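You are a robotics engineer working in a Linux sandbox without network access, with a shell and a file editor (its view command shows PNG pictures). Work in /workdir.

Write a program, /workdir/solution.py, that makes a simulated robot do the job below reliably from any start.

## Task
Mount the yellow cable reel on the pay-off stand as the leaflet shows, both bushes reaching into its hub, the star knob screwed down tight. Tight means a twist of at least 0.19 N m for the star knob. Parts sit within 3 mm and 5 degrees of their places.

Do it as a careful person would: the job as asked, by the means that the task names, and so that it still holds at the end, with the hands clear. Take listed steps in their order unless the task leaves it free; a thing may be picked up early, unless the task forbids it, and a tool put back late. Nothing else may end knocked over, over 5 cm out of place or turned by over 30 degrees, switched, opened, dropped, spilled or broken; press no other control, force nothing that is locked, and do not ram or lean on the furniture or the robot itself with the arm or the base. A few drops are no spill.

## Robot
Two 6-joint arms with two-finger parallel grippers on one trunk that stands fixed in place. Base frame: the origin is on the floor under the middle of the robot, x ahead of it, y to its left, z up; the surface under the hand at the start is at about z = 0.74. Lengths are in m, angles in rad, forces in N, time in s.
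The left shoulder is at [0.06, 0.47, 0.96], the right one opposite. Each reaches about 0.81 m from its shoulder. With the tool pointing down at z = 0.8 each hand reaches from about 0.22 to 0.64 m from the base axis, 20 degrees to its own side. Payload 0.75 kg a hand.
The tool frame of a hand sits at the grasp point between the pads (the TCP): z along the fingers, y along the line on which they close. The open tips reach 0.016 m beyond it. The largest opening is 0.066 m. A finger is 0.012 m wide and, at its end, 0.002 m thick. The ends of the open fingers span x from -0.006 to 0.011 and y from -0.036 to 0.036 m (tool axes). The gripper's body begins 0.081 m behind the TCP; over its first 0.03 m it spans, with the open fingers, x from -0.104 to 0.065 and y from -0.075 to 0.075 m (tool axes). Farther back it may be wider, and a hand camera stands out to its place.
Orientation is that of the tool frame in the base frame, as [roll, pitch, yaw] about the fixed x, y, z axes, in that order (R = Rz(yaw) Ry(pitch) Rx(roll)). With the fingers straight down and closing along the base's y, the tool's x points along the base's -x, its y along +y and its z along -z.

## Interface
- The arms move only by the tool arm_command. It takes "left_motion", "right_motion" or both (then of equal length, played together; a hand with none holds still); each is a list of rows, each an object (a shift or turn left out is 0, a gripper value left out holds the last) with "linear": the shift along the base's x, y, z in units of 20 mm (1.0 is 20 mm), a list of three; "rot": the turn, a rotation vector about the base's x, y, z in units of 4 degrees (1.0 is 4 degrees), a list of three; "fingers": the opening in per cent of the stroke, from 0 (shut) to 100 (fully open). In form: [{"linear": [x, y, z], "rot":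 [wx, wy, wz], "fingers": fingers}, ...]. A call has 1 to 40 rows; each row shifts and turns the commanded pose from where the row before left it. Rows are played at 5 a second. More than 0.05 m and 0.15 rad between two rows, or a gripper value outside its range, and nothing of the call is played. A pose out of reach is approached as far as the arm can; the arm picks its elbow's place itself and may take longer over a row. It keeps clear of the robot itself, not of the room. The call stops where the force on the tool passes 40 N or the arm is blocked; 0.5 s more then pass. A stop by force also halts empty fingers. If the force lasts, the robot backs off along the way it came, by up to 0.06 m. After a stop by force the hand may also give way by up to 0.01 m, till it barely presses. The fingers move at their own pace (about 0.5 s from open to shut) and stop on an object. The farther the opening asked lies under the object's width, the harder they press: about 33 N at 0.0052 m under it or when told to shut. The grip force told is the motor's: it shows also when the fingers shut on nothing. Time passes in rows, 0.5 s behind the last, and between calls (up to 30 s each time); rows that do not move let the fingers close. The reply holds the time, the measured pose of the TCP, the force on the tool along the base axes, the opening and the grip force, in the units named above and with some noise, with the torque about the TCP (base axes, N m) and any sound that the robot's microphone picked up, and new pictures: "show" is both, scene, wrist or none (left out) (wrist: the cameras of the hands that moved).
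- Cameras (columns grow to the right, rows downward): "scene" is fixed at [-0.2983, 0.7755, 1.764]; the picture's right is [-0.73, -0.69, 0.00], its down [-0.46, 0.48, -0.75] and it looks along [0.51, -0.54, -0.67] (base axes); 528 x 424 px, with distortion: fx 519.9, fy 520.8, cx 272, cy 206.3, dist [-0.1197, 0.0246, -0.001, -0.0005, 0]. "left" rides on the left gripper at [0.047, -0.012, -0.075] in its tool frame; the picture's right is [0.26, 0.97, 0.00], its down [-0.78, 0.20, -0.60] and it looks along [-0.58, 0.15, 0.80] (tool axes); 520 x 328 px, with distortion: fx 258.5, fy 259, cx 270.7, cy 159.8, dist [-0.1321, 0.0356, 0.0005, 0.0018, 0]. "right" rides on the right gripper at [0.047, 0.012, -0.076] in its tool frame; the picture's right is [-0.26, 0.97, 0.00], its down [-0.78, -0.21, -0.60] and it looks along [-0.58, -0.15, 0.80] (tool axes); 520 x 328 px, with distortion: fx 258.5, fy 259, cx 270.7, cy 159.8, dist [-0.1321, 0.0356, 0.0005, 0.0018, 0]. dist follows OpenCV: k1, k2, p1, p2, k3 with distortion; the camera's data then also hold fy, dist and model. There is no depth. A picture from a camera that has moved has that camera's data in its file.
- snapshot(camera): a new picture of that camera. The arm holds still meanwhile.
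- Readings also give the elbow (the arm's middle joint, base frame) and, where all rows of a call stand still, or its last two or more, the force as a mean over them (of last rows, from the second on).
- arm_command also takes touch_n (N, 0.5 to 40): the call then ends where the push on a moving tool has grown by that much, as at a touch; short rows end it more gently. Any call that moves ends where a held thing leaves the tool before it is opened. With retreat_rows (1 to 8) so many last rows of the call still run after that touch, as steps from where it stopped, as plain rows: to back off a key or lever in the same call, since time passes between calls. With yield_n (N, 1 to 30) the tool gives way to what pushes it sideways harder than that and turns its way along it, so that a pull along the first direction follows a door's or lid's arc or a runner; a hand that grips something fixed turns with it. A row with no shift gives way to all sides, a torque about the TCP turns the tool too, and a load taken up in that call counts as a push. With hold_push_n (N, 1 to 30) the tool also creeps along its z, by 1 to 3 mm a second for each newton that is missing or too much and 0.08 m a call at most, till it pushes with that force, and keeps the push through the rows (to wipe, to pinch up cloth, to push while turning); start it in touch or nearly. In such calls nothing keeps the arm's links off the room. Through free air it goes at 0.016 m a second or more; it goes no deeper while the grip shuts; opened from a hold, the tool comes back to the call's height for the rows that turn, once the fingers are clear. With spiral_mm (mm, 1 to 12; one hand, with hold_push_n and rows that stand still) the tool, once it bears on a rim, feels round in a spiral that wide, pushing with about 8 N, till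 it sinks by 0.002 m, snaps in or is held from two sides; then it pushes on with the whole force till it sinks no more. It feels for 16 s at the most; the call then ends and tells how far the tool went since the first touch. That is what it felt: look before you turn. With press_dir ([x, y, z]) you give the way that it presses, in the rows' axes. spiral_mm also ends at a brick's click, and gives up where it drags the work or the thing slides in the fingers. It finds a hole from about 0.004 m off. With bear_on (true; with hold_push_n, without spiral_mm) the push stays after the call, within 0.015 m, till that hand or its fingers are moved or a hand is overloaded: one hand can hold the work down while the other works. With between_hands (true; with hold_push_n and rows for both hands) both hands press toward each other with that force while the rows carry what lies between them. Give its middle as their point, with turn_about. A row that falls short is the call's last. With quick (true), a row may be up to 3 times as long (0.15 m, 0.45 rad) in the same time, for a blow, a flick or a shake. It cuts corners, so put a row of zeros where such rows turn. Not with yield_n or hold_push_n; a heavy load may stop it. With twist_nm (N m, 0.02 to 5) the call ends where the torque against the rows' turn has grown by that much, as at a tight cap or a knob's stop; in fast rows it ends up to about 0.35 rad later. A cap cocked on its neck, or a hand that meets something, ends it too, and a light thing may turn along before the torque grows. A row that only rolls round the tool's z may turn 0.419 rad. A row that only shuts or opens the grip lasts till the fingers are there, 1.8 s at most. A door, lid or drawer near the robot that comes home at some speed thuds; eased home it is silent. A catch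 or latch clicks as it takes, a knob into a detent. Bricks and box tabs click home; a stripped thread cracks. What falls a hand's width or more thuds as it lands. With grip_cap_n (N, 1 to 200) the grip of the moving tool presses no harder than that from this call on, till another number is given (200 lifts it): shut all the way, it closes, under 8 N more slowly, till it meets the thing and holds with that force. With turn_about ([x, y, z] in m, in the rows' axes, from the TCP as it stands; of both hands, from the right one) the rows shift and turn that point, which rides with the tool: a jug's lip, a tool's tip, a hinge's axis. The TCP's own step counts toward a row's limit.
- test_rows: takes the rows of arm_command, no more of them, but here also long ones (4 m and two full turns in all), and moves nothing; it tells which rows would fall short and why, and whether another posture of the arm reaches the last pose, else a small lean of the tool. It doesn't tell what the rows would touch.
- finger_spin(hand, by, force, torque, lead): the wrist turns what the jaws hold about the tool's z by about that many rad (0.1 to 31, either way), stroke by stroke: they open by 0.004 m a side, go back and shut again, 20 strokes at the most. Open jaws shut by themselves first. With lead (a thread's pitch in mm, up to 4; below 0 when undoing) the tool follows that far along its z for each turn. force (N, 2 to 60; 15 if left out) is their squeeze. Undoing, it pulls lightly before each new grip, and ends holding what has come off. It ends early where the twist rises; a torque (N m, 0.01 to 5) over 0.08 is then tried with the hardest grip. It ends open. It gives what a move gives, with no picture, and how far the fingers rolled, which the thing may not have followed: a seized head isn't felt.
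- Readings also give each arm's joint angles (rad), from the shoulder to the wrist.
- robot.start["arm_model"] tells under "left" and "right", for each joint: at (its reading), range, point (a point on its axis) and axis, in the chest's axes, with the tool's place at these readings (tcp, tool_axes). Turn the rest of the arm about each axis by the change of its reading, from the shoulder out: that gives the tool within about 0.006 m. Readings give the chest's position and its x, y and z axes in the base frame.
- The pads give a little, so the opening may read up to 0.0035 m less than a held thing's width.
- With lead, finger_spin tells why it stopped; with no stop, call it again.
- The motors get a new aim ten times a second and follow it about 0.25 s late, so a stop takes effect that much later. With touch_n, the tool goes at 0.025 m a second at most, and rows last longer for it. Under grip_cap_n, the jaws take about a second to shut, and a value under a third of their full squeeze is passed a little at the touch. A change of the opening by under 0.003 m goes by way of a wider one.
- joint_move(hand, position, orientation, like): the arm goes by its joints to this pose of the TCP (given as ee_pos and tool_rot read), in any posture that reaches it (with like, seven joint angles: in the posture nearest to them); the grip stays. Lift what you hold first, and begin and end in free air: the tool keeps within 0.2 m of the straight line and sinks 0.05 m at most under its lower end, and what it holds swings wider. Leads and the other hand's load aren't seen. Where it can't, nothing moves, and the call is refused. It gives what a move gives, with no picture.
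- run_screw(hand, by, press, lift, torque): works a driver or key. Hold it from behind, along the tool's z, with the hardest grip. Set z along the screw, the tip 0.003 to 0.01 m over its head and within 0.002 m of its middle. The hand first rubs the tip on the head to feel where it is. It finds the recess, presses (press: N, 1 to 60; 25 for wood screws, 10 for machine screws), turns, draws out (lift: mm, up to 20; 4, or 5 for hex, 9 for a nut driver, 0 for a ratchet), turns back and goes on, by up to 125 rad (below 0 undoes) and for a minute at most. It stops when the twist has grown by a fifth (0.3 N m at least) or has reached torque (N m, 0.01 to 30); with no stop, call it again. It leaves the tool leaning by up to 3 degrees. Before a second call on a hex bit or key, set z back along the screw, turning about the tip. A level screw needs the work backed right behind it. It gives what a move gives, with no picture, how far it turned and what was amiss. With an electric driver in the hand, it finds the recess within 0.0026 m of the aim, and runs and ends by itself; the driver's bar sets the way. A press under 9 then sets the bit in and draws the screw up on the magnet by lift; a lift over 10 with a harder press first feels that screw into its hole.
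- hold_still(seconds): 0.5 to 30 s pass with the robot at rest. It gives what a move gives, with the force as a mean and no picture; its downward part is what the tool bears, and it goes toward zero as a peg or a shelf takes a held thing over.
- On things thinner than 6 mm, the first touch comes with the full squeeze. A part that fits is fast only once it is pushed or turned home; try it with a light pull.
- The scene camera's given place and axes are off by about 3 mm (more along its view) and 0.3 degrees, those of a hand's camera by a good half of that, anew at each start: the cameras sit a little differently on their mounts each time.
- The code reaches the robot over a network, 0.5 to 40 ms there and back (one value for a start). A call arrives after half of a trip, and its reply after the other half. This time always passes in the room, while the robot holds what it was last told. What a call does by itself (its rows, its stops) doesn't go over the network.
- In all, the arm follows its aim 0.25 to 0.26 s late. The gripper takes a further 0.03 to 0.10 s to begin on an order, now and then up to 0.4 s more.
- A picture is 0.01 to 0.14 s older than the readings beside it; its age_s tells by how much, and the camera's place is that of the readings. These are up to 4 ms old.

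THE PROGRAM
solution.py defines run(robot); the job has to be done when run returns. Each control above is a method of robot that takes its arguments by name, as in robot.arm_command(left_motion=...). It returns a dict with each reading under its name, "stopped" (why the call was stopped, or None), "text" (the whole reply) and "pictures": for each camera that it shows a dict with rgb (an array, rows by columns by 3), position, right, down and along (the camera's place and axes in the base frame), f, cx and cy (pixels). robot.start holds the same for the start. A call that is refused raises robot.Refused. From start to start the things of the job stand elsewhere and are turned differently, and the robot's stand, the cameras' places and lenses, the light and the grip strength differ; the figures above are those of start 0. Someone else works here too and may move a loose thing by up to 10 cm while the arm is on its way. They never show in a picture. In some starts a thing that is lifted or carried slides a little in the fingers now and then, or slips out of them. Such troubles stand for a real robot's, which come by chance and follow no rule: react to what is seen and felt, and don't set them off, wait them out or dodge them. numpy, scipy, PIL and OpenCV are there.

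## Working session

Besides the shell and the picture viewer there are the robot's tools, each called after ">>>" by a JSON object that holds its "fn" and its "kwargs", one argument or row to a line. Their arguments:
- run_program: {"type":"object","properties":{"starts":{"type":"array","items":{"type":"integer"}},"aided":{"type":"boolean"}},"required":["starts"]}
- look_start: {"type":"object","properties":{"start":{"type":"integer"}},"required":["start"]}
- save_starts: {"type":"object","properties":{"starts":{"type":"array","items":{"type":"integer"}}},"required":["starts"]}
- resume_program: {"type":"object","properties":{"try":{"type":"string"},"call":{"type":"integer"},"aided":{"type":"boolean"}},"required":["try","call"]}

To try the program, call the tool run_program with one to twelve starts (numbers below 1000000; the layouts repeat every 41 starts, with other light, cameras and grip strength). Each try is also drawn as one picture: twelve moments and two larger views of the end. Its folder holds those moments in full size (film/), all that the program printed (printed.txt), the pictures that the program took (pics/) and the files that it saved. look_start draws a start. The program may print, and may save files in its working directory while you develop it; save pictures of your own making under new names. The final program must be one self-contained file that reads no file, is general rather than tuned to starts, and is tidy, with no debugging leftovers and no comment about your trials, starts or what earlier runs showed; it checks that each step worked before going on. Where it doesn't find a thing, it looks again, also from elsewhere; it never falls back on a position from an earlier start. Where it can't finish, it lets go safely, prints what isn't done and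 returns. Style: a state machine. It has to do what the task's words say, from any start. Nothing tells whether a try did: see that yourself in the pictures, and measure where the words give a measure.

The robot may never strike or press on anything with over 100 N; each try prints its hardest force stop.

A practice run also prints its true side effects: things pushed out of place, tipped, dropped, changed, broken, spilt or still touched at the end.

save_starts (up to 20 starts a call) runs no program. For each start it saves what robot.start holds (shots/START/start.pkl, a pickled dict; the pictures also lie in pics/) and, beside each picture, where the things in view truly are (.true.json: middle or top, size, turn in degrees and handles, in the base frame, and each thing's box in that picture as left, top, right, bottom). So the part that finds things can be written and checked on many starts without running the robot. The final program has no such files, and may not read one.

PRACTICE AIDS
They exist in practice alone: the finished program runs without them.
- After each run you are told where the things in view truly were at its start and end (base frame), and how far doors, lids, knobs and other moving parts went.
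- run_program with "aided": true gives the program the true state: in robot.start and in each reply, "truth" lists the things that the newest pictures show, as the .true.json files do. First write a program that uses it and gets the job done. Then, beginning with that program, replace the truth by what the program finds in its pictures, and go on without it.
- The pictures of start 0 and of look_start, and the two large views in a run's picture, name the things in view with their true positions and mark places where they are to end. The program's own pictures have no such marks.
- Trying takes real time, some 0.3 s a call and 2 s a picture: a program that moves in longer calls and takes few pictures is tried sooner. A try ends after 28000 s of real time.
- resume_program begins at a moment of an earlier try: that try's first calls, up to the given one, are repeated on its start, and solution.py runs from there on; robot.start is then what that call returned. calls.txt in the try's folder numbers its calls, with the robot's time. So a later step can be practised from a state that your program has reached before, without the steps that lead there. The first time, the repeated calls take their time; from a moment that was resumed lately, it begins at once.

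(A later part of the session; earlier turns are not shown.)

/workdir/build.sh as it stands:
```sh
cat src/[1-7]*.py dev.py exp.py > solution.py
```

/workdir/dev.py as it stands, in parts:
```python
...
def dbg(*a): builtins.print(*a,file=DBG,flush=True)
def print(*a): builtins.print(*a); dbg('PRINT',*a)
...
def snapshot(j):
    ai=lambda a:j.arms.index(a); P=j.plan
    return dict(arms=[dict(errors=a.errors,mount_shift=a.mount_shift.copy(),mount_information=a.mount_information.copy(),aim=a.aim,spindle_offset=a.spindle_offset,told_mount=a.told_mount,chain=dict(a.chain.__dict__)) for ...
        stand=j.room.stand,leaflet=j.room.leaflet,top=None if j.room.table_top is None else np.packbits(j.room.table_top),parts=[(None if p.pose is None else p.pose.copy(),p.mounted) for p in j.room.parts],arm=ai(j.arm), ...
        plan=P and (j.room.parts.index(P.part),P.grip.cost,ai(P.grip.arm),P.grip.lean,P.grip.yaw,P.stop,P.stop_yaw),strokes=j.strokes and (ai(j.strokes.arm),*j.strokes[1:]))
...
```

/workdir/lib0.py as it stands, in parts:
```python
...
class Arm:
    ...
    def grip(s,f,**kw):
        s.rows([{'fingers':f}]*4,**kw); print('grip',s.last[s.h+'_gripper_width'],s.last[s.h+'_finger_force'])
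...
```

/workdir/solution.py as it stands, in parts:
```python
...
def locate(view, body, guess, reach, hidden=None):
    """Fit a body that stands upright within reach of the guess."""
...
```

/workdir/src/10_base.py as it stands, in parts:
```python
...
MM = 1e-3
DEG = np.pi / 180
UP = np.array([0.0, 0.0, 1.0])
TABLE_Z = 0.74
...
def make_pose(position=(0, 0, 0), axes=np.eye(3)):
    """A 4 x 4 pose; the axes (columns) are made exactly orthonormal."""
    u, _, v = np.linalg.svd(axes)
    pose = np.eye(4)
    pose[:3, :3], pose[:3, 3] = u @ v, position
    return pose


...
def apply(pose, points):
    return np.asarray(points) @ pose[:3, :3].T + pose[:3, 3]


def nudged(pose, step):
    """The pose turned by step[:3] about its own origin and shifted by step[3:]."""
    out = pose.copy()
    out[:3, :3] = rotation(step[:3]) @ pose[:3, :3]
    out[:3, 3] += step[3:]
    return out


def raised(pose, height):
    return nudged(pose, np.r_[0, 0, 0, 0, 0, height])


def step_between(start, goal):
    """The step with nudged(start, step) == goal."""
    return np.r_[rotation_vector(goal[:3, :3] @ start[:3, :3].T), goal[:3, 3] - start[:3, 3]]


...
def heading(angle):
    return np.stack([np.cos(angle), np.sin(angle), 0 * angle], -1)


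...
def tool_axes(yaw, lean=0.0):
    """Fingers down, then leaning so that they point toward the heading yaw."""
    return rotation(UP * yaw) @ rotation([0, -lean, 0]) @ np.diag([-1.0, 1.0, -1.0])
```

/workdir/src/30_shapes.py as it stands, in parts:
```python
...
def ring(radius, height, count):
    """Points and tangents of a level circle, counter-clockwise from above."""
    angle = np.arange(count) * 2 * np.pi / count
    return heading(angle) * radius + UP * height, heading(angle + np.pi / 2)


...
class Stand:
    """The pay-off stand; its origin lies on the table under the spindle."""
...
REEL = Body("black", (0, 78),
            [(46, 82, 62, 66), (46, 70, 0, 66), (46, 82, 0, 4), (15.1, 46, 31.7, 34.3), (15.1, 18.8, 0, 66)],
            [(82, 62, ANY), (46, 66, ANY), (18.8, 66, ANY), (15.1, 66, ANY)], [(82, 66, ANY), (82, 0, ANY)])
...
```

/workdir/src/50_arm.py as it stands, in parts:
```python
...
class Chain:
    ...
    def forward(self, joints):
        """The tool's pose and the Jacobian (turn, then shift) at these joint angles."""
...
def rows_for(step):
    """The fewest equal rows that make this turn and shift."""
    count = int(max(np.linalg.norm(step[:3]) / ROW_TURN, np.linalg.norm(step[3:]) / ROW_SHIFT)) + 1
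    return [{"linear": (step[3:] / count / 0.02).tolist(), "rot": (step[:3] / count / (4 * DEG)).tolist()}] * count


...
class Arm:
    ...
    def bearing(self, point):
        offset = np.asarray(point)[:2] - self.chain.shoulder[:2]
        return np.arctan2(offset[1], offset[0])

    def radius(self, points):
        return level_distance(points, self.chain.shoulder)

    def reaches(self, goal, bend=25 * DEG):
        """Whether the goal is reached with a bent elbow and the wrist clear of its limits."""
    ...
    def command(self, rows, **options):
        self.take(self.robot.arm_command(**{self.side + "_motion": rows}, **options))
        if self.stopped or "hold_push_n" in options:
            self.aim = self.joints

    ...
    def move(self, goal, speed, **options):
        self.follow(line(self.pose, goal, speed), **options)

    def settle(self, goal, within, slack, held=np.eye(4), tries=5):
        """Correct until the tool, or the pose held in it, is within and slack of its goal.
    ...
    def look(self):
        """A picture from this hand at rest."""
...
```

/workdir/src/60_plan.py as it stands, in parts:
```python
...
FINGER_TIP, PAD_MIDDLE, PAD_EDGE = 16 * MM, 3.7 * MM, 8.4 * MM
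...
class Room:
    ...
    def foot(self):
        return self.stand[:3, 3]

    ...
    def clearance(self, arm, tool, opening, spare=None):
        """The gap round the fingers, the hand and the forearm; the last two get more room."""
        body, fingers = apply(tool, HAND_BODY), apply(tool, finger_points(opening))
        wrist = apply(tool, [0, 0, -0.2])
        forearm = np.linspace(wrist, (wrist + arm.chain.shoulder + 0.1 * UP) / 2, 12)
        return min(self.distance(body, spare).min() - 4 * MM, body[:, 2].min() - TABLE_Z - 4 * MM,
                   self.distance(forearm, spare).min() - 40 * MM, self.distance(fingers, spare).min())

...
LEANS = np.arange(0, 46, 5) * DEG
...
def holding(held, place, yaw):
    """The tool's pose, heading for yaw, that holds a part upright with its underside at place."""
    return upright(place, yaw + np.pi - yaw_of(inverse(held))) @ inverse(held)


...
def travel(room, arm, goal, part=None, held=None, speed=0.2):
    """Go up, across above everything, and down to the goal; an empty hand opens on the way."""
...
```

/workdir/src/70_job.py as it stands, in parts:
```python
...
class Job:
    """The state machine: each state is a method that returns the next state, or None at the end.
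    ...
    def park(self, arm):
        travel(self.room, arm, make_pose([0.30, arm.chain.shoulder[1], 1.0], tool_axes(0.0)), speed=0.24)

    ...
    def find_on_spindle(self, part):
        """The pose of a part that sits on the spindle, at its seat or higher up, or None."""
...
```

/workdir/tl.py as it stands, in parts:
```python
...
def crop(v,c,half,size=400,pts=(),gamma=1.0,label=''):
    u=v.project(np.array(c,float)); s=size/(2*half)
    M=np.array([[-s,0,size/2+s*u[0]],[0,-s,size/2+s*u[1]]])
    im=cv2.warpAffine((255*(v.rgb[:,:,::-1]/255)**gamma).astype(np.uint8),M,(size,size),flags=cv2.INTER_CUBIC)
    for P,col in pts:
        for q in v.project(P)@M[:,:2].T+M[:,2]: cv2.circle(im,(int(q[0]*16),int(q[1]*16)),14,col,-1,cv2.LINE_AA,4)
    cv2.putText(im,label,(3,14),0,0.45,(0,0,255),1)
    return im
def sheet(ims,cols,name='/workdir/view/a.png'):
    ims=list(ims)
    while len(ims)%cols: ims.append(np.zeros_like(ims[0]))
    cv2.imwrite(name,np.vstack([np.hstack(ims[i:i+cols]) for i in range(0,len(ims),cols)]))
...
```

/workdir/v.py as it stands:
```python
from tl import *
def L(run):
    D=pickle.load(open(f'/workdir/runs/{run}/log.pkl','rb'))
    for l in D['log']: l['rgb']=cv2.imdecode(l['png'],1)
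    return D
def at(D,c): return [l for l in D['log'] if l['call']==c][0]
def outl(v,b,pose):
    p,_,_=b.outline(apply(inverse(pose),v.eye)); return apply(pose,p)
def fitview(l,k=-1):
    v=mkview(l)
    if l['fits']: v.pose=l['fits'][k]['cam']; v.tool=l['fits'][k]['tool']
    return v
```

>>> {"fn": "resume_program", "kwargs": {
  "try": "025_start1",
  "call": 133,
  "aided": true
}}

```text
start 1: the program crashed; ended at 261 s after 59 calls; force stops 3, the hardest at 42 N; side effects: none; picture: runs/031_start1/film.png
truly, at the start (base frame, m): cork brake disc middle [0.256, 0.037, 0.744], turned 36.0 degrees; flanged bush middle [0.284, -0.071, 0.752], turned 36.0 degrees; yellow cable reel middle [0.487, 0.261, 0.773], turned 86.0 degrees; flanged bush middle [0.404, -0.152, 0.752], turned -67.0 degrees; brake spring middle [0.468, -0.253, 0.751], turned 113.0 degrees; star knob middle [0.363, -0.069, 0.752], turned 82.0 degrees
truly, at the end (base frame, m): yellow cable reel middle [0.397, 0.069, 0.812], turned 57.0 degrees; flanged bush middle [0.397, 0.07, 0.854], turned -21.0 degrees; brake spring middle [0.468, -0.253, 0.751], turned 113.0 degrees; star knob middle [0.363, -0.069, 0.752], turned 82.0 degrees; orbit crank middle [0.377, -0.815, 0.753], turned -90.0 degrees
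Traceback (most recent call last):
  File "solution.py", line 1810, in run
    JOB.run(state)
    ~~~~~~~^^^^^^^
  File "solution.py", line 1278, in run
    state = state()
  File "solution.py", line 1844, in x_rock
    dbg(best[2:]); T=best[1]
        ~~~~^^^^
TypeError: 'NoneType' object is not subscriptable
```

```bash
cd /workdir; for r in 029* 030* 031*; do :; done; for r in runs/029* runs/030* runs/031*; do echo == $r; cut -c1-210 $r/dbg.txt; done
```

```text
== runs/029_start17
r 0.52 down err -1.4 F [-4.7  4.3 -5.3] up h 201.4 shoulder moved 1.78 lag 0.73 F [ 1.5 -1.6 -8.9] q [ 0.709  0.2    1.632 -0.038  0.71  -0.046]
r 0.53 down err 4.3 F [-0.2  0.3 -2. ] up h 200.6 shoulder moved 1.04 lag 0.63 F [ 1.5 -2.9 -7.8] q [ 0.708  0.231  1.589 -0.041  0.728 -0.059]
r 0.54 down err 4.9 F [-0.4  0.4 -2.2] up h 199.2 shoulder moved 0.58 lag 0.73 F [  1.1  -0.8 -10. ] q [ 0.71   0.265  1.546 -0.037  0.733 -0.054]
r 0.55 down err 5.0 F [ 0.9 -0.7 -1.8] up h 198.8 shoulder moved 0.37 lag 1.03 F [ 1.9 -1.7 -9.2] q [ 0.711  0.303  1.488 -0.043  0.762 -0.046]
r 0.56 down err 5.2 F [ 0.  -0.9 -2. ] up h 198.9 shoulder moved 0.06 lag 0.92 F [  2.1  -1.9 -10. ] q [ 0.71   0.334  1.441 -0.045  0.773 -0.044]
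end t183 [('disc', [0.447, -0.03, 0.764], 0), ('bush', [0.447, -0.03, 0.781], 0), ('reel', [0.488, 0.11, 0.971], 1), ('bush', [0.511, -0.277, 0.752], 180), ('spring', [0.492, -0.184, 0.751], 0), ('knob', [0.286
== runs/030_start1
209 t303 CHECK
    214 watch stand s0.98 n90 d[ 1.5 -1.7 -1.4] r[-0.  -0.4  0.1] at[ 1.5 -1.7 -1.4] tilt0.4 
    214 find_on_spindle knob s0.72 n63 d[0.3 0.1 5.2] r[-1.4  0.6  8.9] at[  1.5  -0.9 147.2] tilt1.6 true [0.397, 0.07, 0.899] t0 y-6.0
214 t311 SCREW
    218 look_at_knob knob s0.92 n98 d[ 0.3  0.2 -0.7] r[ 0.1 -0.  -5.2] at[ -0.4   0.4 146.4] tilt1.5 true [0.397, 0.07, 0.899] t0 y-6.0
    223 turn -118 w47.0 F [  9.2 -11.8   0.5] M [0.09 0.1  0.03]
    227 turn -119 w46.9 F [ 3.8 -3.7  7.7] M [0.02 0.12 0.06]
    230 turn -119 w47.0 F [ 2.1 -2.3  4.6] M [-0.03 -0.02  0.08]
    233 turn -119 w47.1 F [ 3.4 -3.1  9. ] M [-0.01  0.1   0.04]
    236 turn -119 w47.2 F [ 3.2 -3.3  7.4] M [-0.01  0.1   0.04]
    239 turn -118 w46.8 F [ 11.5 -12.5   0.2] M [0.09 0.09 0.06]
    242 turn -119 w47.1 F [-2.3  2.9  0.1] M [-0.13 -0.04  0.05]
    245 turn -119 w47.0 F [ 4.  -4.3  1.7] M [0.12 0.15 0.02]
   [stop 248] stopped in row 27 (left hand): the torque grew by the amount asked; the commanded pose is now the measured one
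    248 turn -58 w47.0 F [ 2.  -1.6  1.3] M [ 0.07  0.02 -0.29]
249 t474 TIGHTEN
    251 look_at_knob knob s0.86 n91 d[ 0.2 -0.2 -0.6] r[ 0.  -0.1  3.4] at[ -0.3   0.8 137.4] tilt0.1 true [0.397, 0.07, 0.89] t0 y57.0
    256 turn 30 w46.5 F [-3.3  4.  -0.7] M [ 0.29 -0.4  -0.01]
    257 turn 28 w46.5 F [ 6.5 -8.8  6.8] M [0.46 0.01 0.3 ]
    258 turn 24 w46.5 F [ 1.2 -2.6  0.6] M [ 0.06 -0.26  0.35]
    259 turn 20 w46.5 F [ 1.9 -5.3  3. ] M [ 0.13 -0.33  0.36]
    260 turn 16 w46.5 F [-2.4  0.6 -0.6] M [ 0.01 -0.39  0.34]
    261 turn 14 w46.4 F [-2.8 -0.2  0.9] M [-0.11 -0.21  0.65]
PRINT The star knob is turned down with a twist of 0.65 N m.
263 t491 INSPECT
    266 watch stand s1.00 n92 d[ 0.9  0.7 -1.9] r[ 0.1 -0.6 -0.2] at[ 0.9  0.7 -1.9] tilt0.6 
    266 find_on_spindle knob s0.91 n52 d[ 0.2 -0.1  0.8] r[ 1.3 -0.6  4.3] at[  1.5   0.  138.8] tilt1.4 true [0.397, 0.07, 0.89] t0 y43.0
PRINT The reel is mounted and the star knob is tight.
end t504 [('reel', [0.398, 0.07, 0.812], 0), ('bush', [0.397, 0.07, 0.843], 180), ('spring', [0.397, 0.07, 0.866], 0), ('knob', [0.397, 0.07, 0.89], 0)]
== runs/031_start1
1 [-13.6  16.9   8.9] [('disc', [0.397, 0.07, 0.764], 0), ('bush', [0.397, 0.07, 0.781], 0), ('reel', [0.398, 0.069, 0.812], 0)]
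2 [-17.2  20.9  14.2] [('disc', [0.397, 0.07, 0.764], 0), ('bush', [0.397, 0.07, 0.781], 0), ('reel', [0.398, 0.069, 0.812], 0)]
3 [-21.2  26.8  19. ] [('disc', [0.397, 0.07, 0.764], 0), ('bush', [0.397, 0.069, 0.781], 0), ('reel', [0.398, 0.069, 0.812], 0)]
   [stop 145] stopped in row 9 (left hand): the force on the tool passed its limit at 40 N (the readings are from after the stop); the commanded pose is now the measured one
4 [0.2 1.4 1.4] [('disc', [0.397, 0.07, 0.764], 0), ('bush', [0.397, 0.07, 0.781], 0), ('reel', [0.398, 0.069, 0.812], 0)]
   [stop 147] stopped in row 10 (left hand): the force on the tool passed its limit at 42 N (the readings are from after the stop); the commanded pose is now the measured one
5 [-1.4  2.1  1.9] [('disc', [0.397, 0.07, 0.764], 0), ('bush', [0.397, 0.069, 0.781], 0), ('reel', [0.398, 0.069, 0.812], 0)]
   [stop 149] stopped in row 10 (left hand): the force on the tool passed its limit at 42 N (the readings are from after the stop); the commanded pose is now the measured one
6 [-1.4  1.9  1.8] [('disc', [0.397, 0.07, 0.764], 0), ('bush', [0.397, 0.069, 0.781], 0), ('reel', [0.398, 0.069, 0.812], 0)]
[('disc', [0.397, 0.07, 0.764], 0), ('bush', [0.397, 0.069, 0.781], 0), ('reel', [0.397, 0.069, 0.812], 0)]
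153 t210 CHOOSE
    plan upper bush right lean 35 turn -30 cost 6.2 at [ 0.41  -0.148  0.74 ] stop None
153 t210 APPROACH
    158 approach upper s0.96 n95 d[ 1.6  0.5 -1.6] r[0.  0.1 0. ] at[   6.3 -223.3   -1.6] tilt0.1 true [0.404, -0.152, 0.752] t180 y-67.0
158 t220 PICK
    167 grip w49.7 F [-2.1 -1.8  2.3]
    169 look_in_hand upper s0.82 n66 d[ 0.4 -0.   0.4] r[0.3 0.1 0. ] at[   5.  -226.    27.1] tilt0.1 true [0.402, -0.155, 0.78] t180 y-67.0
169 t231 CARRY
    172 look_in_hand upper s0.80 n65 d[-0.1 -0.2  0.1] r[-0.2 -0.   0. ] at[ -3.1   1.8 161.8] tilt1.1 true [0.394, 0.073, 0.914] t178 y-22.0
173 t237 THREAD
    177 watch stand s1.00 n92 d[ 1.7 -1.9 -1.9] r[-0.2 -0.6  0.2] at[ 1.7 -1.9 -1.9] tilt0.7 
    177 centre upper s0.92 n48 d[0.8 1.2 2.6] r[-0.3  0.4 -0. ] at[  1.1   1.  158.8] tilt0.8 true [0.397, 0.071, 0.91] t179 y-22.0
    182 watch stand s0.99 n84 d[ 1.2 -1.2 -0.7] r[-0.1 -0.2  0.2] at[ 1.2 -1.2 -0.7] tilt0.2 
    182 centre upper s0.96 n46 d[-0.5 -0.6 -2.3] r[-0.2  0.3  0. ] at[ -0.3  -0.5 155.8] tilt0.7 true [0.396, 0.07, 0.908] t179 y-21.0
    183 held at [ -1.2   0.5 140.8] F [0.1 0.7 2. ] off [0.3 0.6 0.2]
    187 held at [  0.   -0.9 119.8] F [-0.3  1.5  1.7] off [0.3 0.6 0.2]
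    188 held at [ -0.   -0.6 101.8] F [0.2 0.3 3.5] off [0.3 0.6 0.2]
    192 watch stand s1.00 n83 d[ 0.9 -1.2 -0.6] r[-0.1  0.   0.1] at[ 0.9 -1.2 -0.6] tilt0.1 
    192 find_on_spindle upper s0.42 n41 d[-0.1 -0.   0.3] r[ 0.8  0.3 -0. ] at[-0.1 -0.  91.3] tilt0.8 true [0.397, 0.07, 0.854] t178 y-21.0
    192 find_on_spindle upper s0.42 n41 d[-0.2  0.1 -2. ] r[-0.7 -1.3 -0. ] at[-0.2  0.1 93. ] tilt1.5 true [0.397, 0.07, 0.854] t178 y-21.0
    192 find_on_spindle upper s0.89 n88 d[0.1 0.2 2.3] r[ 0.7 -0.3 -0. ] at[  0.1   0.2 101.3] tilt0.7 true [0.397, 0.07, 0.854] t178 y-21.0
high side 65.84067141636672
```

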